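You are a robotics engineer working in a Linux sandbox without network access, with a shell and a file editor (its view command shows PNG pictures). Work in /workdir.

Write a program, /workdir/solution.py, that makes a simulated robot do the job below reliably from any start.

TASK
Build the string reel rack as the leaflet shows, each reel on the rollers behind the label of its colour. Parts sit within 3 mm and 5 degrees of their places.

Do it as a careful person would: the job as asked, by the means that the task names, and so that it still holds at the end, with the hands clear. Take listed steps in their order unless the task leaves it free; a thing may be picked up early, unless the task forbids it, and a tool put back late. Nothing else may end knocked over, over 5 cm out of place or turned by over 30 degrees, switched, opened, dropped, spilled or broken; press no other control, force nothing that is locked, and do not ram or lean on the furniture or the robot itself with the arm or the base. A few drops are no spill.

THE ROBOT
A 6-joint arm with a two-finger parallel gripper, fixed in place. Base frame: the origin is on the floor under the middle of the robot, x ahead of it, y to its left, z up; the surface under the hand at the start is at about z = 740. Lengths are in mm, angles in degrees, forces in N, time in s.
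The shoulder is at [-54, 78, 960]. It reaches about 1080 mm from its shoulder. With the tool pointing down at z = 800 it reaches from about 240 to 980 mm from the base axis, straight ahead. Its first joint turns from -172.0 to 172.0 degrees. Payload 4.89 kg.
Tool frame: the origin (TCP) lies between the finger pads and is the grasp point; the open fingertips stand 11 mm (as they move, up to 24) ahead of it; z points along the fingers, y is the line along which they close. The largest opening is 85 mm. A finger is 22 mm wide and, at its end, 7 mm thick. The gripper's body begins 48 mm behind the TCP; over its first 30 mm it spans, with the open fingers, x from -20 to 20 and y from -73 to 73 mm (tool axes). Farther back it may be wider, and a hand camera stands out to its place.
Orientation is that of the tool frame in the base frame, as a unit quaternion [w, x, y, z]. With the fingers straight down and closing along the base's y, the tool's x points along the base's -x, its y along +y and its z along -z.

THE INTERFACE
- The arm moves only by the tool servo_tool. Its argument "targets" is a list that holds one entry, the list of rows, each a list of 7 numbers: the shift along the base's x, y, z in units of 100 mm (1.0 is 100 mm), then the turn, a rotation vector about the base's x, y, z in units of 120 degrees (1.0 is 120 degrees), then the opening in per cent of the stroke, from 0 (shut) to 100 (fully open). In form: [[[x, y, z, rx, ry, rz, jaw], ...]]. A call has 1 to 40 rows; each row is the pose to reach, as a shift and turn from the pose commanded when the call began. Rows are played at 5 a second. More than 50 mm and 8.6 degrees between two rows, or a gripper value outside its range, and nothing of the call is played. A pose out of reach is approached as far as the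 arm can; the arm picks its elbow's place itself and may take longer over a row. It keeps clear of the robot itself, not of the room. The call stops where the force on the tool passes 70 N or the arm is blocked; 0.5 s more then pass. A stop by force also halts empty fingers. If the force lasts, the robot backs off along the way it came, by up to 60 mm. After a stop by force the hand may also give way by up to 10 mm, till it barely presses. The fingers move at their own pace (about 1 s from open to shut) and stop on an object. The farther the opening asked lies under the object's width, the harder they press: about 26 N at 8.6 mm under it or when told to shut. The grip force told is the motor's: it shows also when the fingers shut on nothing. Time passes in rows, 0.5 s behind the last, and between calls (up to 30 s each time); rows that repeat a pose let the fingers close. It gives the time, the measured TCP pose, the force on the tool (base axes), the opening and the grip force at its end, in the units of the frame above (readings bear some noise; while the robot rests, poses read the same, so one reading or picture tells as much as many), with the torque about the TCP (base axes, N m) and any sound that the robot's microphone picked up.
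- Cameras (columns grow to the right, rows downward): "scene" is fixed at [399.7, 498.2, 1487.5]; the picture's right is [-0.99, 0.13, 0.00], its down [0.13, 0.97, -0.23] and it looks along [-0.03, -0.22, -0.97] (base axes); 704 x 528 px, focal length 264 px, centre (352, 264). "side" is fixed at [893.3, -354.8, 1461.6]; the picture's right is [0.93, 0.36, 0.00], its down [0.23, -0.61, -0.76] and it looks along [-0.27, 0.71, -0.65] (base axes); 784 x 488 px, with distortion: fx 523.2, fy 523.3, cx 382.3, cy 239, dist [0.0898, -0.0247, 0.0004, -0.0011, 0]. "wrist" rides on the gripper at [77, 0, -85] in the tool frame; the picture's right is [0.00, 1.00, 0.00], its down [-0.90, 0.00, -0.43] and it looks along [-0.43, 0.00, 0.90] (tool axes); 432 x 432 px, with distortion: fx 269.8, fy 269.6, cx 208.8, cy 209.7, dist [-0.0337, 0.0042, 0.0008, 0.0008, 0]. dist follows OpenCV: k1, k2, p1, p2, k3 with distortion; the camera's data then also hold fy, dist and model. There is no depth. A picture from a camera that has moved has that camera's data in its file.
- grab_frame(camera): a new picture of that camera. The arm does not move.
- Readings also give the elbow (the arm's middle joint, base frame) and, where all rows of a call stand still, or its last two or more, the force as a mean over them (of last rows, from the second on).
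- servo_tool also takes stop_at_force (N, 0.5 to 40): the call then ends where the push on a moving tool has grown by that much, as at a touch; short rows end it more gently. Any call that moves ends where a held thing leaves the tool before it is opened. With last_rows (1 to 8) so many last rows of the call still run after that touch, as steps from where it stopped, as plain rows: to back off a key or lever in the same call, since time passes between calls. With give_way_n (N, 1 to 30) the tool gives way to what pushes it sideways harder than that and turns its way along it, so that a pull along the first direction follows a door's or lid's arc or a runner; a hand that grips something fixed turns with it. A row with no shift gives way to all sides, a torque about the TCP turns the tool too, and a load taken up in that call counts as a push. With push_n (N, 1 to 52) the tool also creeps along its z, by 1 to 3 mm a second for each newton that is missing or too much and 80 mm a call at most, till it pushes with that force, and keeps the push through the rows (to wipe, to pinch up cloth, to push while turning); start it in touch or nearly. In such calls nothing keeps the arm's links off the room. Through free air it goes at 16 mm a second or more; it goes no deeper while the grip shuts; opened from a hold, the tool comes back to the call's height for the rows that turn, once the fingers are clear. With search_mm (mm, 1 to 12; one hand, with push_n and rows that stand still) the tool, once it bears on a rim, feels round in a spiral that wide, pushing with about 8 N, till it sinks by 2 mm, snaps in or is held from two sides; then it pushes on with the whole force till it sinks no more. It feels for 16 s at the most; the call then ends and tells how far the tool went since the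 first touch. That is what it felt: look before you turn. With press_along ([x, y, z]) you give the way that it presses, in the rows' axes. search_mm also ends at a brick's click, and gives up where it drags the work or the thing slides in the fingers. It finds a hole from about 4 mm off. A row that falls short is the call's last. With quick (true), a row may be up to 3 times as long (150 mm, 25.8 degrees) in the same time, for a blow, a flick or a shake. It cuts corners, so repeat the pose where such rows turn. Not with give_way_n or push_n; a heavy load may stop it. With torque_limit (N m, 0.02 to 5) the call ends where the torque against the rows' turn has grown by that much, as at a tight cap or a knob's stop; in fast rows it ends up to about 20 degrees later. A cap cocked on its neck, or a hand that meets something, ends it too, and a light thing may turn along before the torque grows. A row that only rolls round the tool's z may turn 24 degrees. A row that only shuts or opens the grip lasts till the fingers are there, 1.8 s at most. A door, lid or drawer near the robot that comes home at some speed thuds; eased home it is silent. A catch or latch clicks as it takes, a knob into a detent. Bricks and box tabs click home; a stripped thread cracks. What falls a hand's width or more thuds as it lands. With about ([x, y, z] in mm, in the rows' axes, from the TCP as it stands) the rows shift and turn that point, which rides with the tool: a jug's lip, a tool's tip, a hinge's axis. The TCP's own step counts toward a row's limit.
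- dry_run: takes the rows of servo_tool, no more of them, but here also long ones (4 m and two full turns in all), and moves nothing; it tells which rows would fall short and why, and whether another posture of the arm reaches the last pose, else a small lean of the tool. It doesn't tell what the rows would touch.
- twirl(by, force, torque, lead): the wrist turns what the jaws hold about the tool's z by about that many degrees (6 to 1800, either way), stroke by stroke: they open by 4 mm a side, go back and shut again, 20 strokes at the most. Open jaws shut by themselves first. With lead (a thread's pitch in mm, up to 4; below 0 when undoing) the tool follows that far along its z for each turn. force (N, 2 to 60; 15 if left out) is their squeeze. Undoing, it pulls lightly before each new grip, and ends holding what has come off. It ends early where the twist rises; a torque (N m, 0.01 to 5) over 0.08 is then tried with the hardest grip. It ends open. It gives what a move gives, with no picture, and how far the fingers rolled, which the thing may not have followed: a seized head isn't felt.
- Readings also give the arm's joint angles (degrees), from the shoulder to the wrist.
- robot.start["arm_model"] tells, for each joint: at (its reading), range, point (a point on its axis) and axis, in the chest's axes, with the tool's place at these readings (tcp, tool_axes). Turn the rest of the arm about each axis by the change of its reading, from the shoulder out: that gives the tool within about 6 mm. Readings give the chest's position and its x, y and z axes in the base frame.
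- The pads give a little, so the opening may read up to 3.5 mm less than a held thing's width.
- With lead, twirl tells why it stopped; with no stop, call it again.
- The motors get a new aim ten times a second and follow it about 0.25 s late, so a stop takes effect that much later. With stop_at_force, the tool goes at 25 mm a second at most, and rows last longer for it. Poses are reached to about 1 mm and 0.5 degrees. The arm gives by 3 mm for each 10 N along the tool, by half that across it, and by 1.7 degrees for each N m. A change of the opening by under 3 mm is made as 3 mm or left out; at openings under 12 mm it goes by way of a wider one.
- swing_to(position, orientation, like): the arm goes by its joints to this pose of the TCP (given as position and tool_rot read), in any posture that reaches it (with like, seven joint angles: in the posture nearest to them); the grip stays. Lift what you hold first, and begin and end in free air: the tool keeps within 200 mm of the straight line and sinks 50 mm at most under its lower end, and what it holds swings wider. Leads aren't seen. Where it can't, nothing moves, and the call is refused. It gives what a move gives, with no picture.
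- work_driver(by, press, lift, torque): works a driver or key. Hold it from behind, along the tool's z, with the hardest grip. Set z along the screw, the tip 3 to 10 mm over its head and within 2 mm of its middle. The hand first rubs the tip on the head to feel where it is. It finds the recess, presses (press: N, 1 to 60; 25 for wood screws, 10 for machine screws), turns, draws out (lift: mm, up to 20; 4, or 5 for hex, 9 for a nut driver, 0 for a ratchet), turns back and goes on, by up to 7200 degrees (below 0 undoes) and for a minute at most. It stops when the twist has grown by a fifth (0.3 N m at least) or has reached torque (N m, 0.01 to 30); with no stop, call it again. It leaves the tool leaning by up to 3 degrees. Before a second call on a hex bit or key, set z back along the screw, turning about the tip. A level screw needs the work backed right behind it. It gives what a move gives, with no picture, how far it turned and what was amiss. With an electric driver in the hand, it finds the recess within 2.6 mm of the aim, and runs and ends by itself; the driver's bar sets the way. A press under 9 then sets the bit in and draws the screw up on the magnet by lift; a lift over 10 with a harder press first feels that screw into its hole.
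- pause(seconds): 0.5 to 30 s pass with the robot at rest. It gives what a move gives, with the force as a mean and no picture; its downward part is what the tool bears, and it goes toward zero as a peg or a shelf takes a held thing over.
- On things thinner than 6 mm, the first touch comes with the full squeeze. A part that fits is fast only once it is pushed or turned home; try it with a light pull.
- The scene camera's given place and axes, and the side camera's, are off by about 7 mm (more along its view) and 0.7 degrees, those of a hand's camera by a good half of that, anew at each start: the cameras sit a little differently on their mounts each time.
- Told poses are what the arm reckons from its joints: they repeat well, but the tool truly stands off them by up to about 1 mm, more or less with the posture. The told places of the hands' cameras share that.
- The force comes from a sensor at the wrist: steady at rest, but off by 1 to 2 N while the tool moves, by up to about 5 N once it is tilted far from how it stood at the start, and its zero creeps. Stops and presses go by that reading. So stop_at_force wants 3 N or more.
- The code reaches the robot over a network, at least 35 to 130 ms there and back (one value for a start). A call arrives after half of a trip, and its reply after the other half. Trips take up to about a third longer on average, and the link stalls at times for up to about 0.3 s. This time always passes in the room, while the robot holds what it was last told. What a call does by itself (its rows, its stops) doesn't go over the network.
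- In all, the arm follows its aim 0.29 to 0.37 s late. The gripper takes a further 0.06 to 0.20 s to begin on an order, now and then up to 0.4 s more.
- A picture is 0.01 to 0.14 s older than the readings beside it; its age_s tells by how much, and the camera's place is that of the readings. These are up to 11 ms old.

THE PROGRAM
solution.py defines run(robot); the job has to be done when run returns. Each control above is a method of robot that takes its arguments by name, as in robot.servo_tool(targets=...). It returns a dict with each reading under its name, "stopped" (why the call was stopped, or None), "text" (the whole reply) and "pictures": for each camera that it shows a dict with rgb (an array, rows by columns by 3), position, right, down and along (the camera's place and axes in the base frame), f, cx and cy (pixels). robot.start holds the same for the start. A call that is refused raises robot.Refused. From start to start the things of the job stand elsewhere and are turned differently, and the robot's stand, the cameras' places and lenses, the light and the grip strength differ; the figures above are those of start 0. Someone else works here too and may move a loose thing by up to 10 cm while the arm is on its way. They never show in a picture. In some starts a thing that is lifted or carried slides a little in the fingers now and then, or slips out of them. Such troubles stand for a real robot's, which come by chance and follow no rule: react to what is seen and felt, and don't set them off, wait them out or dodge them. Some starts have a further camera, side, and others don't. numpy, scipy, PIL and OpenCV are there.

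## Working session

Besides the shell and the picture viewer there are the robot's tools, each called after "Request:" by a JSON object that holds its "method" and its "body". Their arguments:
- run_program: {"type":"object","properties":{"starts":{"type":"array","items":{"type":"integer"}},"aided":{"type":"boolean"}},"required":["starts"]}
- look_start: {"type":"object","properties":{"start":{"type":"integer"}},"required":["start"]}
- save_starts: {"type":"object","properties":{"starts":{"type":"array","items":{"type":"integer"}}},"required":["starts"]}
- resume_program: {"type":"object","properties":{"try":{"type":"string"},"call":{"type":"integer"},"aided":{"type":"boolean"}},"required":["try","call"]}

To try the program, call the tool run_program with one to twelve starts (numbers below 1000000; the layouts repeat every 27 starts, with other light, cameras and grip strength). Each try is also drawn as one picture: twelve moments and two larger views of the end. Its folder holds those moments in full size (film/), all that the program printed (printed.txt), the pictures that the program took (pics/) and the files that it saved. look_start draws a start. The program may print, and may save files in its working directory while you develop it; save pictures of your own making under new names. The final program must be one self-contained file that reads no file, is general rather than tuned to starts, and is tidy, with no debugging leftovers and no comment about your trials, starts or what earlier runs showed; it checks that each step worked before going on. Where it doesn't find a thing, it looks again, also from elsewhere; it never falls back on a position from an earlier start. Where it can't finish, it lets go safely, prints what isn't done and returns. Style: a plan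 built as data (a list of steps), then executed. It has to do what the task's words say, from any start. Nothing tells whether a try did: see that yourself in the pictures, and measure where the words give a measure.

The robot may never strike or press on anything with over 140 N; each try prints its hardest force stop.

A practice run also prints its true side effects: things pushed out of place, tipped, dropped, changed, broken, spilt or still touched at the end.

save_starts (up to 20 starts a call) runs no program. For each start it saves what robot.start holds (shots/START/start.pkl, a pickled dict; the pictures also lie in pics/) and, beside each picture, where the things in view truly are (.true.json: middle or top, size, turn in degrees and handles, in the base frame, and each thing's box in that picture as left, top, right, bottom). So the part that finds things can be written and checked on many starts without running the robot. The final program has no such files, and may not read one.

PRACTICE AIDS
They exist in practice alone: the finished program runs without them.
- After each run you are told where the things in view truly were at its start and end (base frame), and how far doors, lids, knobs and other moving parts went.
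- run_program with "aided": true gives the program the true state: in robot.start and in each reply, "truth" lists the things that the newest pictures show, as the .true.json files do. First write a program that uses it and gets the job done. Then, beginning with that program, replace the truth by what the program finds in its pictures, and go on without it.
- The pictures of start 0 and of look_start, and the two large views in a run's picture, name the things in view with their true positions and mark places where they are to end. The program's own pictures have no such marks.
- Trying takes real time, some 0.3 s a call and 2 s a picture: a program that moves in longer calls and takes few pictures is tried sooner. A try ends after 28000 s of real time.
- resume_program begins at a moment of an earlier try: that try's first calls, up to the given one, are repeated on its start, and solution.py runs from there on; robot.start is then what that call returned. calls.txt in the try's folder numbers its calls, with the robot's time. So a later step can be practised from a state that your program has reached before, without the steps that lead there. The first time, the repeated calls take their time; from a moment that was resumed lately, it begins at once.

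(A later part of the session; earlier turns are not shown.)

Request:
{"method": "run_program", "body": {"starts": [17,2,7,12,6,5,11,18,20,22,23,0], "aided": true}}

```text
start 17: the program ran to its end; ended at 746 s after 301 calls; force stops 0; side effects: rack web2 was dropped, not set down; rack web3 was dropped, not set down; rack web0 was dropped, not set down; picture: runs/017_start17/film.png
truly, at the start (base frame, mm): reel rack base middle [570.0, 157.0, 763.0], turned 138.0 degrees; black divider middle [520.0, 532.0, 770.0], turned -176.0 degrees; black divider middle [315.0, 615.0, 752.0], turned -45.0 degrees; black divider middle [425.0, 450.0, 778.0], turned 145.0 degrees; black divider middle [460.0, 428.0, 778.0], turned -45.0 degrees; steel roller middle [269.0, 311.0, 758.0], turned -135.0 degrees; yellow upright middle [474.0, 357.0, 841.0], turned -45.0 degrees; steel roller middle [308.0, 350.0, 758.0], turned -135.0 degrees; yellow upright middle [524.0, 407.0, 841.0], turned -45.0 degrees; wooden top bar middle [349.0, 391.0, 763.0], turned -45.0 degrees; teal string reel middle [796.0, -10.0, 808.0], turned -135.0 degrees; orange string reel middle [846.0, -59.0, 808.0], turned -135.0 degrees; purple string reel middle [750.0, 42.0, 808.0], turned -135.0 degrees; rack parts board middle [359.0, 402.0, 754.0], turned -45.0 degrees
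truly, at the end (base frame, mm): reel rack base middle [570.0, 157.0, 763.0], turned 138.0 degrees; black divider middle [502.0, 203.0, 780.0], turned 138.0 degrees; black divider middle [543.0, 167.0, 780.0], turned 138.0 degrees; black divider middle [582.0, 131.0, 780.0], turned 138.0 degrees; black divider middle [622.0, 94.0, 780.0], turned -42.0 degrees; steel roller middle [269.0, 311.0, 758.0], turned -135.0 degrees; yellow upright middle [474.0, 357.0, 841.0], turned -45.0 degrees; steel roller middle [308.0, 350.0, 758.0], turned -135.0 degrees; yellow upright middle [524.0, 407.0, 841.0], turned -45.0 degrees; wooden top bar middle [349.0, 391.0, 763.0], turned -45.0 degrees; teal string reel middle [796.0, -10.0, 808.0], turned -135.0 degrees; orange string reel middle [846.0, -59.0, 808.0], turned -135.0 degrees; purple string reel middle [750.0, 42.0, 808.0], turned -135.0 degrees
divider into slot 1: staged drop 2/24
divider into slot 1: staged drop 2/21
divider into slot 1: staged drop 9/22
The rack is built.
real 1580 cpu 195

start 2: the program ran to its end; ended at 913 s after 386 calls; force stops 0; side effects: rack web0 was dropped, not set down; rack web1 was dropped, not set down; rack web2 was dropped, not set down; picture: runs/017_start2/film.png
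truly, at the start (base frame, mm): reel rack base middle [579.0, 150.0, 763.0], turned -154.0 degrees; black divider middle [428.0, 469.0, 778.0], turned -70.0 degrees; black divider middle [351.0, 517.0, 778.0], turned 94.0 degrees; black divider middle [258.0, 592.0, 770.0], turned -41.0 degrees; black divider middle [474.0, 584.0, 770.0], turned -118.0 degrees; steel roller middle [269.0, 311.0, 758.0], turned -135.0 degrees; yellow upright middle [474.0, 357.0, 841.0], turned -45.0 degrees; steel roller middle [308.0, 350.0, 758.0], turned -135.0 degrees; yellow upright middle [524.0, 407.0, 841.0], turned -45.0 degrees; wooden top bar middle [349.0, 391.0, 763.0], turned -45.0 degrees; teal string reel middle [796.0, -10.0, 808.0], turned -135.0 degrees; orange string reel middle [846.0, -59.0, 808.0], turned -135.0 degrees; purple string reel middle [750.0, 43.0, 808.0], turned -135.0 degrees; reel board middle [798.0, -8.0, 771.0], turned -45.0 degrees
truly, at the end (base frame, mm): reel rack base middle [579.0, 150.0, 763.0], turned -154.0 degrees; black divider middle [559.0, 129.0, 780.0], turned -154.0 degrees; black divider middle [510.0, 106.0, 780.0], turned 26.0 degrees; black divider middle [608.0, 152.0, 780.0], turned 26.0 degrees; black divider middle [657.0, 176.0, 780.0], turned -154.0 degrees; steel roller middle [269.0, 311.0, 758.0], turned -135.0 degrees; yellow upright middle [474.0, 357.0, 841.0], turned -45.0 degrees; steel roller middle [308.0, 350.0, 758.0], turned -135.0 degrees; yellow upright middle [524.0, 407.0, 841.0], turned -45.0 degrees; wooden top bar middle [349.0, 391.0, 763.0], turned -45.0 degrees; teal string reel middle [796.0, -10.0, 808.0], turned -135.0 degrees; orange string reel middle [846.0, -59.0, 808.0], turned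 -135.0 degrees; purple string reel middle [750.0, 43.0, 808.0], turned -135.0 degrees
divider into slot 1: staged drop 2/27
divider into slot 1: staged drop 5/22
divider into slot 1: staged drop 5/23
divider into slot 2: stopped in row 8: the arm was blocked
The rack is built.
real 1822 cpu 154

start 7: the program ran to its end; ended at 981 s after 390 calls; force stops 0; side effects: rack web3 was dropped, not set down; rack web0 was dropped, not set down; rack web1 was dropped, not set down; picture: runs/017_start7/film.png
truly, at the start (base frame, mm): reel rack base middle [601.0, 164.0, 763.0], turned 59.0 degrees; black divider middle [428.0, 523.0, 778.0], turned 130.0 degrees; black divider middle [298.0, 661.0, 770.0], turned 93.0 degrees; black divider middle [465.0, 487.0, 778.0], turned 125.0 degrees; black divider middle [460.0, 428.0, 778.0], turned -45.0 degrees; steel roller middle [269.0, 311.0, 758.0], turned -135.0 degrees; yellow upright middle [474.0, 357.0, 841.0], turned -45.0 degrees; steel roller middle [308.0, 350.0, 758.0], turned -135.0 degrees; yellow upright middle [524.0, 407.0, 841.0], turned -45.0 degrees; wooden top bar middle [349.0, 391.0, 763.0], turned -45.0 degrees; teal string reel middle [796.0, -10.0, 808.0], turned -135.0 degrees; orange string reel middle [846.0, -59.0, 808.0], turned -135.0 degrees; purple string reel middle [750.0, 43.0, 808.0], turned -135.0 degrees; rack parts board middle [359.0, 402.0, 754.0], turned -45.0 degrees; reel rack leaflet middle [863.0, 384.0, 873.0], turned -48.0 degrees
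truly, at the end (base frame, mm): reel rack base middle [601.0, 164.0, 763.0], turned 59.0 degrees; black divider middle [606.0, 193.0, 780.0], turned 59.0 degrees; black divider middle [578.0, 147.0, 780.0], turned 59.0 degrees; black divider middle [550.0, 100.0, 780.0], turned 60.0 degrees; black divider middle [633.0, 240.0, 780.0], turned 59.0 degrees; steel roller middle [268.0, 310.0, 758.0], turned -135.0 degrees; yellow upright middle [473.0, 355.0, 841.0], turned -45.0 degrees; steel roller middle [307.0, 349.0, 758.0], turned -135.0 degrees; yellow upright middle [523.0, 404.0, 841.0], turned -45.0 degrees; wooden top bar middle [355.0, 387.0, 763.0], turned -42.0 degrees; teal string reel middle [796.0, -10.0, 808.0], turned -135.0 degrees; orange string reel middle [846.0, -59.0, 808.0], turned -135.0 degrees; purple string reel middle [750.0, 43.0, 808.0], turned -135.0 degrees
divider into slot 1: staged drop 12/23
divider into slot 1: staged drop 30/39
divider into slot 1: staged drop 13/21
divider into slot 3: the fingers missed the divider
divider into slot 3: the fingers missed the divider
divider into slot 3: stopped in row 7: the held thing left the tool
The rack is built.
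real 1941 cpu 325

start 12: the program ran to its end; ended at 682 s after 301 calls; force stops 0; side effects: none; picture: runs/017_start12/film.png
truly, at the start (base frame, mm): reel rack base middle [598.0, 266.0, 763.0], turned 76.0 degrees; black divider middle [449.0, 590.0, 778.0], turned -49.0 degrees; black divider middle [390.0, 623.0, 778.0], turned 160.0 degrees; black divider middle [560.0, 628.0, 770.0], turned 31.0 degrees; black divider middle [287.0, 704.0, 770.0], turned 87.0 degrees; steel roller middle [304.0, 417.0, 758.0], turned -135.0 degrees; yellow upright middle [510.0, 463.0, 841.0], turned -45.0 degrees; steel roller middle [343.0, 456.0, 758.0], turned -135.0 degrees; yellow upright middle [559.0, 513.0, 841.0], turned -45.0 degrees; wooden top bar middle [384.0, 497.0, 763.0], turned -45.0 degrees; teal string reel middle [832.0, 96.0, 808.0], turned -135.0 degrees; orange string reel middle [881.0, 47.0, 808.0], turned -135.0 degrees; purple string reel middle [785.0, 149.0, 808.0], turned -135.0 degrees; rack parts board middle [395.0, 508.0, 754.0], turned -45.0 degrees
truly, at the end (base frame, mm): reel rack base middle [598.0, 266.0, 763.0], turned 76.0 degrees; black divider middle [594.0, 295.0, 780.0], turned -104.0 degrees; black divider middle [581.0, 242.0, 780.0], turned 76.0 degrees; black divider middle [568.0, 190.0, 780.0], turned -103.0 degrees; black divider middle [606.0, 347.0, 780.0], turned -104.0 degrees; steel roller middle [304.0, 417.0, 758.0], turned -135.0 degrees; yellow upright middle [510.0, 463.0, 841.0], turned -45.0 degrees; steel roller middle [343.0, 456.0, 758.0], turned -135.0 degrees; yellow upright middle [559.0, 513.0, 841.0], turned -45.0 degrees; wooden top bar middle [384.0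, 497.0, 763.0], turned -45.0 degrees; teal string reel middle [832.0, 96.0, 808.0], turned -135.0 degrees; orange string reel middle [881.0, 47.0, 808.0], turned -135.0 degrees; purple string reel middle [785.0, 148.0, 808.0], turned -135.0 degrees
divider into slot 1: staged drop 16/22
divider into slot 1: stopped in row 7: the held thing left the tool
divider into slot 1: staged drop 3/9
divider into slot 2: stopped in row 4: the held thing left the tool
The rack is built.
real 1632 cpu 170

start 6: the program ran to its end; ended at 685 s after 319 calls; force stops 0; side effects: rack web0 was dropped, not set down; rack web3 was dropped, not set down; rack web1 was dropped, not set down; picture: runs/017_start6/film.png
truly, at the start (base frame, mm): reel rack base middle [678.0, 235.0, 763.0], turned 31.0 degrees; black divider middle [467.0, 564.0, 778.0], turned 28.0 degrees; black divider middle [425.0, 768.0, 770.0], turned -21.0 degrees; black divider middle [564.0, 616.0, 770.0], turned 37.0 degrees; black divider middle [517.0, 594.0, 778.0], turned -136.0 degrees; steel roller middle [355.0, 373.0, 758.0], turned -136.0 degrees; yellow upright middle [561.0, 417.0, 841.0], turned -46.0 degrees; steel roller middle [394.0, 411.0, 758.0], turned -136.0 degrees; yellow upright middle [611.0, 466.0, 841.0], turned -46.0 degrees; wooden top bar middle [435.0, 452.0, 763.0], turned -46.0 degrees; teal string reel middle [859.0, 69.0, 808.0], turned -139.0 degrees; orange string reel middle [905.0, 16.0, 808.0], turned -139.0 degrees; purple string reel middle [816.0, 125.0, 808.0], turned -139.0 degrees; rack parts board middle [446.0, 462.0, 754.0], turned -46.0 degrees
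truly, at the end (base frame, mm): reel rack base middle [678.0, 236.0, 763.0], turned 31.0 degrees; black divider middle [650.0, 231.0, 780.0], turned 31.0 degrees; black divider middle [603.0, 204.0, 786.0], turned -149.0 degrees; black divider middle [742.0, 287.0, 780.0], turned 31.0 degrees; black divider middle [696.0, 259.0, 780.0], turned -149.0 degrees; steel roller middle [355.0, 373.0, 758.0], turned -136.0 degrees; yellow upright middle [561.0, 417.0, 841.0], turned -45.0 degrees; steel roller middle [394.0, 411.0, 758.0], turned -136.0 degrees; yellow upright middle [611.0, 466.0, 841.0], turned -46.0 degrees; wooden top bar middle [432.0, 448.0, 763.0], turned -49.0 degrees; teal string reel middle [859.0, 69.0, 808.0], turned -139.0 degrees; orange string reel middle [905.0, 16.0, 808.0], turned -139.0 degrees; purple string reel middle [816.0, 125.0, 808.0], turned -139.0 degrees
divider into slot 1: stopped in row 6: the held thing left the tool
divider into slot 1: staged drop 15/34
divider into slot 1: staged drop 5/22
divider into slot 1: staged drop 14/29
divider into slot 4: the divider slid too far in the fingers
The rack is built.
real 1574 cpu 168

start 5: the program ran to its end; ended at 543 s after 246 calls; force stops 1, the hardest at 80 N; side effects: none; picture: runs/017_start5/film.png
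truly, at the start (base frame, mm): reel rack base middle [653.0, 374.0, 763.0], turned 122.0 degrees; black divider middle [322.0, 801.0, 770.0], turned 129.0 degrees; black divider middle [468.0, 754.0, 770.0], turned -132.0 degrees; black divider middle [454.0, 643.0, 778.0], turned -44.0 degrees; black divider middle [529.0, 632.0, 778.0], turned 145.0 degrees; steel roller middle [304.0, 485.0, 758.0], turned -134.0 degrees; yellow upright middle [509.0, 534.0, 841.0], turned -44.0 degrees; steel roller middle [342.0, 525.0, 758.0], turned -134.0 degrees; yellow upright middle [558.0, 584.0, 841.0], turned -44.0 degrees; wooden top bar middle [383.0, 566.0, 763.0], turned -44.0 degrees; teal string reel middle [832.0, 167.0, 808.0], turned -135.0 degrees; orange string reel middle [881.0, 118.0, 808.0], turned -135.0 degrees; purple string reel middle [785.0, 219.0, 808.0], turned -135.0 degrees; rack parts board middle [393.0, 577.0, 754.0], turned -44.0 degrees
truly, at the end (base frame, mm): reel rack base middle [654.0, 374.0, 763.0], turned 122.0 degrees; black divider middle [630.0, 392.0, 780.0], turned -58.0 degrees; black divider middle [686.0, 299.0, 780.0], turned 122.0 degrees; black divider middle [659.0, 345.0, 780.0], turned -58.0 degrees; black divider middle [602.0, 438.0, 780.0], turned -58.0 degrees; steel roller middle [304.0, 485.0, 758.0], turned -134.0 degrees; yellow upright middle [509.0, 534.0, 841.0], turned -44.0 degrees; steel roller middle [342.0, 525.0, 758.0], turned -134.0 degrees; yellow upright middle [558.0, 584.0, 841.0], turned -44.0 degrees; wooden top bar middle [383.0, 566.0, 763.0], turned -44.0 degrees; teal string reel middle [832.0, 167.0, 808.0], turned -135.0 degrees; orange string reel middle [881.0, 118.0, 808.0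], turned -135.0 degrees; purple string reel middle [785.0, 219.0, 808.0], turned -135.0 degrees
divider into slot 1: staged drop 0/22
divider into slot 1: staged drop 18/28
divider into slot 1: stopped in row 2: the held thing left the tool
divider into slot 2: staged drop 10/19
divider into slot 2: stopped in row 5: the force on the tool passed its limit at 80 N (the readings are from after the stop)
The rack is built.
real 1407 cpu 146

start 11: the program ran to its end; ended at 649 s after 282 calls; force stops 0; side effects: rack web1 was dropped, not set down; rack web0 was dropped, not set down; rack web3 was dropped, not set down; picture: runs/017_start11/film.png
truly, at the start (base frame, mm): reel rack base middle [515.0, 350.0, 763.0], turned 35.0 degrees; black divider middle [259.0, 790.0, 770.0], turned -26.0 degrees; black divider middle [346.0, 684.0, 778.0], turned -45.0 degrees; black divider middle [468.0, 731.0, 770.0], turned -32.0 degrees; black divider middle [381.0, 639.0, 778.0], turned -53.0 degrees; steel roller middle [233.0, 488.0, 758.0], turned -135.0 degrees; yellow upright middle [439.0, 534.0, 841.0], turned -45.0 degrees; steel roller middle [272.0, 527.0, 758.0], turned -135.0 degrees; yellow upright middle [488.0, 583.0, 841.0], turned -45.0 degrees; wooden top bar middle [293.0, 550.0, 759.0], turned -45.0 degrees; teal string reel middle [736.0, 192.0, 808.0], turned -149.0 degrees; orange string reel middle [772.0, 131.0, 808.0], turned -149.0 degrees; purple string reel middle [704.0, 254.0, 808.0], turned -149.0 degrees; reel board middle [738.0, 193.0, 771.0], turned -59.0 degrees
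truly, at the end (base frame, mm): reel rack base middle [515.0, 350.0, 763.0], turned 35.0 degrees; black divider middle [530.0, 375.0, 780.0], turned 35.0 degrees; black divider middle [574.0, 406.0, 780.0], turned -144.0 degrees; black divider middle [442.0, 312.0, 780.0], turned -145.0 degrees; black divider middle [486.0, 343.0, 780.0], turned -144.0 degrees; steel roller middle [233.0, 488.0, 758.0], turned -135.0 degrees; yellow upright middle [439.0, 534.0, 841.0], turned -43.0 degrees; steel roller middle [272.0, 527.0, 758.0], turned -135.0 degrees; yellow upright middle [488.0, 583.0, 841.0], turned -45.0 degrees; wooden top bar middle [290.0, 546.0, 757.0], turned -44.0 degrees; teal string reel middle [738.0, 193.0, 808.0], turned -150.0 degrees; orange string reel middle [772.0, 132.0, 808.0], turned -150.0 degrees; purple string reel middle [701.0, 252.0, 808.0], turned -149.0 degrees
divider into slot 1: staged drop 15/25
divider into slot 2: staged drop 9/24
divider into slot 2: staged drop 2/23
divider into slot 3: the divider is not where it was
divider into slot 3: stopped in row 17: the held thing left the tool
divider into slot 4: the divider is not where it was
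The rack is built.
real 1542 cpu 184

start 18: the program ran to its end; ended at 545 s after 258 calls; force stops 0; side effects: rack web1 was dropped, not set down; rack web0 was dropped, not set down; rack web2 was dropped, not set down; picture: runs/017_start18/film.png
truly, at the start (base frame, mm): reel rack base middle [715.0, 235.0, 763.0], turned -43.0 degrees; black divider middle [464.0, 550.0, 778.0], turned 86.0 degrees; black divider middle [459.0, 710.0, 770.0], turned 95.0 degrees; black divider middle [620.0, 561.0, 770.0], turned 55.0 degrees; black divider middle [566.0, 463.0, 778.0], turned -45.0 degrees; steel roller middle [375.0, 347.0, 758.0], turned -135.0 degrees; yellow upright middle [581.0, 392.0, 841.0], turned -45.0 degrees; steel roller middle [414.0, 385.0, 758.0], turned -135.0 degrees; yellow upright middle [630.0, 442.0, 841.0], turned -45.0 degrees; wooden top bar middle [455.0, 426.0, 763.0], turned -45.0 degrees; teal string reel middle [902.0, 25.0, 808.0], turned -135.0 degrees; orange string reel middle [952.0, -24.0, 808.0], turned -135.0 degrees; purple string reel middle [856.0, 78.0, 808.0], turned -135.0 degrees
truly, at the end (base frame, mm): reel rack base middle [715.0, 235.0, 763.0], turned -43.0 degrees; black divider middle [743.0, 224.0, 780.0], turned -43.0 degrees; black divider middle [782.0, 188.0, 780.0], turned 137.0 degrees; black divider middle [703.0, 262.0, 780.0], turned -43.0 degrees; black divider middle [664.0, 299.0, 780.0], turned -43.0 degrees; steel roller middle [375.0, 347.0, 758.0], turned -135.0 degrees; yellow upright middle [630.0, 90.0, 833.0], turned -65.0 degrees; steel roller middle [414.0, 385.0, 758.0], turned -135.0 degrees; yellow upright middle [630.0, 442.0, 841.0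], turned -41.0 degrees; wooden top bar middle [455.0, 426.0, 763.0], turned -45.0 degrees; teal string reel middle [902.0, 25.0, 808.0], turned -135.0 degrees; orange string reel middle [952.0, -24.0, 808.0], turned -135.0 degrees; purple string reel middle [856.0, 78.0, 808.0], turned -135.0 degrees
divider into slot 1: staged drop 3/20
divider into slot 1: staged drop 13/24
divider into slot 1: staged drop 14/23
The rack is built.
real 1348 cpu 121

start 20: the program ran to its end; ended at 1184 s after 503 calls; force stops 0; side effects: rack web2 was dropped, not set down; rack web1 was dropped, not set down; rack web0 was dropped, not set down; picture: runs/017_start20/film.png
truly, at the start (base frame, mm): reel rack base middle [687.0, 306.0, 763.0], turned 49.0 degrees; black divider middle [432.0, 690.0, 778.0], turned -14.0 degrees; black divider middle [429.0, 828.0, 770.0], turned -36.0 degrees; black divider middle [520.0, 650.0, 778.0], turned 136.0 degrees; black divider middle [535.0, 575.0, 778.0], turned -40.0 degrees; steel roller middle [354.0, 442.0, 758.0], turned -130.0 degrees; yellow upright middle [555.0, 506.0, 841.0], turned -40.0 degrees; steel roller middle [389.0, 484.0, 758.0], turned -130.0 degrees; yellow upright middle [600.0, 559.0, 841.0], turned -40.0 degrees; wooden top bar middle [427.0, 529.0, 763.0], turned -40.0 degrees; teal string reel middle [867.0, 132.0, 808.0], turned -135.0 degrees; orange string reel middle [916.0, 82.0, 808.0], turned -135.0 degrees; purple string reel middle [820.0, 184.0, 808.0], turned -135.0 degrees; rack parts board middle [436.0, 540.0, 754.0], turned -40.0 degrees
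truly, at the end (base frame, mm): reel rack base middle [687.0, 306.0, 763.0], turned 49.0 degrees; black divider middle [697.0, 334.0, 780.0], turned 49.0 degrees; black divider middle [662.0, 293.0, 780.0], turned -131.0 degrees; black divider middle [624.0, 254.0, 786.0], turned 49.0 degrees; black divider middle [732.0, 375.0, 780.0], turned 49.0 degrees; steel roller middle [354.0, 442.0, 758.0], turned -130.0 degrees; yellow upright middle [555.0, 506.0, 841.0], turned -24.0 degrees; steel roller middle [390.0, 484.0, 758.0], turned -130.0 degrees; yellow upright middle [600.0, 559.0, 841.0], turned -44.0 degrees; wooden top bar middle [459.0, 517.0, 763.0], turned -43.0 degrees; teal string reel middle [867.0, 132.0, 808.0], turned -135.0 degrees; orange string reel middle [916.0, 82.0, 808.0], turned -135.0 degrees; purple string reel middle [820.0, 184.0, 808.0], turned -135.0 degrees
divider into slot 1: staged drop 4/23
divider into slot 1: staged drop 9/26
divider into slot 1: staged drop 12/28
divider into slot 2: the divider is not where it was
divider into slot 3: the fingers missed the divider
The rack is built.
real 2271 cpu 444

start 22: the program ran to its end; ended at 935 s after 399 calls; force stops 0; side effects: rack web0 was dropped, not set down; rack web2 was dropped, not set down; rack web3 was dropped, not set down; picture: runs/017_start22/film.png
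truly, at the start (base frame, mm): reel rack base middle [610.0, 214.0, 763.0], turned 58.0 degrees; black divider middle [363.0, 529.0, 778.0], turned 37.0 degrees; black divider middle [435.0, 598.0, 778.0], turned 108.0 degrees; black divider middle [492.0, 466.0, 778.0], turned -29.0 degrees; black divider middle [391.0, 717.0, 770.0], turned -25.0 degrees; steel roller middle [315.0, 340.0, 758.0], turned -131.0 degrees; yellow upright middle [517.0, 398.0, 841.0], turned -41.0 degrees; steel roller middle [351.0, 381.0, 758.0], turned -131.0 degrees; yellow upright middle [564.0, 451.0, 841.0], turned -41.0 degrees; wooden top bar middle [390.0, 424.0, 763.0], turned -41.0 degrees; teal string reel middle [832.0, 26.0, 808.0], turned -135.0 degrees; orange string reel middle [881.0, -24.0, 808.0], turned -135.0 degrees; purple string reel middle [785.0, 78.0, 808.0], turned -135.0 degrees; rack parts board middle [400.0, 435.0, 754.0], turned -41.0 degrees
truly, at the end (base frame, mm): reel rack base middle [611.0, 214.0, 763.0], turned 57.0 degrees; black divider middle [616.0, 243.0, 780.0], turned -122.0 degrees; black divider middle [558.0, 152.0, 780.0], turned 57.0 degrees; black divider middle [586.0, 197.0, 780.0], turned 57.0 degrees; black divider middle [645.0, 288.0, 780.0], turned -122.0 degrees; steel roller middle [315.0, 340.0, 758.0], turned -131.0 degrees; yellow upright middle [601.0, 629.0, 833.0], turned 11.0 degrees; steel roller middle [482.0, 750.0, 750.0], turned -30.0 degrees; yellow upright middle [564.0, 451.0, 841.0], turned -42.0 degrees; wooden top bar middle [750.0, 180.0, 747.0], turned 60.0 degrees; teal string reel middle [832.0, 26.0, 808.0], turned -135.0 degrees; orange string reel middle [881.0, -24.0, 808.0], turned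 -135.0 degrees; purple string reel middle [785.0, 78.0, 808.0], turned -135.0 degrees
divider into slot 1: staged drop 14/27
divider into slot 2: staged drop 5/32
divider into slot 2: staged drop 9/23
divider into slot 3: the fingers missed the divider
The rack is built.
real 1864 cpu 189

start 23: the program ran to its end; ended at 816 s after 323 calls; force stops 0; side effects: rack web2 was dropped, not set down; rack web1 was dropped, not set down; picture: runs/017_start23/film.png
truly, at the start (base frame, mm): reel rack base middle [499.0, 326.0, 763.0], turned -42.0 degrees; black divider middle [176.0, 734.0, 770.0], turned -28.0 degrees; black divider middle [351.0, 687.0, 778.0], turned 128.0 degrees; black divider middle [352.0, 617.0, 778.0], turned -43.0 degrees; black divider middle [392.0, 579.0, 778.0], turned -43.0 degrees; steel roller middle [204.0, 456.0, 758.0], turned -133.0 degrees; yellow upright middle [409.0, 508.0, 841.0], turned -43.0 degrees; steel roller middle [242.0, 496.0, 758.0], turned -133.0 degrees; yellow upright middle [457.0, 559.0, 841.0], turned -43.0 degrees; wooden top bar middle [282.0, 538.0, 763.0], turned -43.0 degrees; teal string reel middle [725.0, 132.0, 808.0], turned -135.0 degrees; orange string reel middle [775.0, 82.0, 808.0], turned -135.0 degrees; purple string reel middle [679.0, 184.0, 808.0], turned -135.0 degrees; rack parts board middle [292.0, 549.0, 754.0], turned -43.0 degrees
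truly, at the end (base frame, mm): reel rack base middle [505.0, 321.0, 763.0], turned -42.0 degrees; black divider middle [176.0, 734.0, 770.0], turned -28.0 degrees; black divider middle [536.0, 254.0, 783.0], turned -29.0 degrees; black divider middle [457.0, 593.0, 778.0], turned 118.0 degrees; black divider middle [392.0, 578.0, 778.0], turned -43.0 degrees; steel roller middle [204.0, 456.0, 758.0], turned -133.0 degrees; yellow upright middle [409.0, 508.0, 841.0], turned -43.0 degrees; steel roller middle [242.0, 496.0, 758.0], turned -133.0 degrees; yellow upright middle [457.0, 559.0, 841.0], turned -43.0 degrees; wooden top bar middle [281.0, 538.0, 763.0], turned -44.0 degrees; teal string reel middle [725.0, 132.0, 808.0], turned -135.0 degrees; orange string reel middle [778.0, 85.0, 808.0], turned -135.0 degrees; purple string reel middle [679.0, 184.0, 808.0], turned -135.0 degrees
divider into slot 1: staged drop 5/18
divider into slot 1: staged drop 8/19
divider into slot 1: stopped in row 7: the held thing left the tool
divider into slot 1: staged drop 8/17
divider into slot 1: the fingers missed the divider
divider into slot 1: the fingers missed the divider
Giving up, as 16 tries did not get the divider into slot 1. Not done: divider into slot 1, divider into slot 2, divider into slot 3, divider into slot 4.
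real 1742 cpu 212

start 0: the program ran to its end; ended at 1065 s after 382 calls; force stops 0; side effects: rack web1 on the floor; rack web1 was dropped, not set down; rack web3 was dropped, not set down; rack web2 was dropped, not set down; picture: runs/017_start0/film.png
truly, at the start (base frame, mm): reel rack base middle [667.0, 343.0, 763.0], turned -48.0 degrees; black divider middle [405.0, 644.0, 778.0], turned 76.0 degrees; black divider middle [381.0, 744.0, 770.0], turned 128.0 degrees; black divider middle [502.0, 655.0, 778.0], turned 36.0 degrees; black divider middle [600.0, 666.0, 770.0], turned 20.0 degrees; steel roller middle [339.0, 453.0, 758.0], turned -135.0 degrees; yellow upright middle [545.0, 499.0, 841.0], turned -45.0 degrees; steel roller middle [378.0, 491.0, 758.0], turned -135.0 degrees; yellow upright middle [595.0, 548.0, 841.0], turned -45.0 degrees; wooden top bar middle [419.0, 532.0, 763.0], turned -45.0 degrees; teal string reel middle [867.0, 132.0, 808.0], turned -135.0 degrees; orange string reel middle [916.0, 82.0, 808.0], turned -135.0 degrees; purple string reel middle [820.0, 184.0, 808.0], turned -135.0 degrees; rack parts board middle [430.0, 543.0, 754.0], turned -45.0 degrees
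truly, at the end (base frame, mm): reel rack base middle [667.0, 342.0, 763.0], turned -48.0 degrees; black divider middle [621.0, 410.0, 780.0], turned 132.0 degrees; black divider middle [491.0, -9.0, 8.0], turned 7.0 degrees; black divider middle [693.0, 330.0, 780.0], turned 132.0 degrees; black divider middle [658.0, 370.0, 780.0], turned -48.0 degrees; steel roller middle [339.0, 453.0, 758.0], turned -135.0 degrees; yellow upright middle [545.0, 499.0, 841.0], turned -55.0 degrees; steel roller middle [378.0, 491.0, 758.0], turned -135.0 degrees; yellow upright middle [595.0, 548.0, 841.0], turned -45.0 degrees; wooden top bar middle [411.0, 529.0, 763.0], turned -50.0 degrees; teal string reel middle [867.0, 132.0, 808.0], turned -135.0 degrees; orange string reel middle [916.0, 82.0, 808.0], turned -135.0 degrees; purple string reel middle [820.0, 184.0, 808.0], turned -135.0 degrees
divider into slot 1: staged drop 9/23
divider into slot 2: staged drop 4/20
divider into slot 2: staged drop 11/22
divider into slot 2: the fingers missed the divider
divider into slot 3: stopped in row 14: the held thing left the tool
divider into slot 3: stopped in row 19: the held thing left the tool
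divider into slot 4: there is no room to grip the divider
divider into slot 4: there is no room to grip the divider
divider into slot 4: there is no room to grip the divider
divider into slot 4: there is no room to grip the divider
divider into slot 4: there is no room to grip the divider
divider into slot 4: there is no room to grip the divider
divider into slot 4: there is no room to grip the divider
divider into slot 4: there is no room to grip the divider
divider into slot 4: there is no room to grip the divider
divider into slot 4: there is no room to grip the divider
divider into slot 4: there is no room to grip the divider
divider into slot 4: there is no room to grip the divider
divider into slot 4: there is no room to grip the divider
divider into slot 4: there is no room to grip the divider
divider into slot 4: there is no room to grip the divider
divider into slot 4: there is no room to grip the divider
Giving up, as 16 tries did not get the divider into slot 4. Not done: divider into slot 4.
real 1909 cpu 316
```

```bash
cd /workdir; ls; ls runs | tail -30; cat dev/sum.sh; wc -l src/*.py; cat build.sh
```

```text
build.sh
dev
pics
runs
shots
solution.py
src
src_015
start0
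015_start1017
015_start1018
015_start1019
015_start1020
015_start1021
015_start1022
015_start1023
015_start1024
015_start1025
015_start999
016_start11
016_start14
016_start15
016_start17
016_start3
016_start5
016_start6
016_start9
017_start0
017_start11
017_start12
017_start17
017_start18
017_start2
017_start20
017_start22
017_start23
017_start5
017_start6
017_start7
#!/bin/bash
# short summary of traces
for d in "$@"; do echo "#### $d"; awk '
/== step/ {step=$0; if ($NF>1) print; next}
/PRINT|missing|set aside|Traceback|Error|height/ {print; next}
/calibrated/ {print; next}
/ found / {m=$0; sub(/ \[ *-?[0-9].*/,"",m); n=split(m,a," "); if (a[n]<0.56 || $1!="[22]" && $1!="[12]") print m; next}
/reviewed/ {m=$0; sub(/ (\[ *-?[0-9]|None).*/,"",m); n=split(m,a," "); if (a[n]<0.65) print; next}
/ grip / {if ($NF!="None" || $(NF-2)>12 ) print; next}
/fit (part|held|base)/ {if ($4<0.68) print; next}
/seated/ {if ($(NF-2)<0.6 || $NF>1.6) print; next}
/inserted/ {if ($0 !~ / 0 True/) print; next}
' $d/trace.txt | cut -c1-150; done
  249 src/10_geometry.py
  166 src/20_kit.py
  201 src/30_vision.py
  188 src/40_finding.py
  143 src/50_arm.py
  111 src/60_grips.py
  208 src/70_scout.py
  383 src/80_build.py
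 1649 total
#!/bin/bash
cd /workdir; cat src/*.py dev/hooks.py $1 > solution.py; cp solution.py dev/sol.py; python3 -c "import sys; sys.path.insert(0,'dev'); import sol"
```

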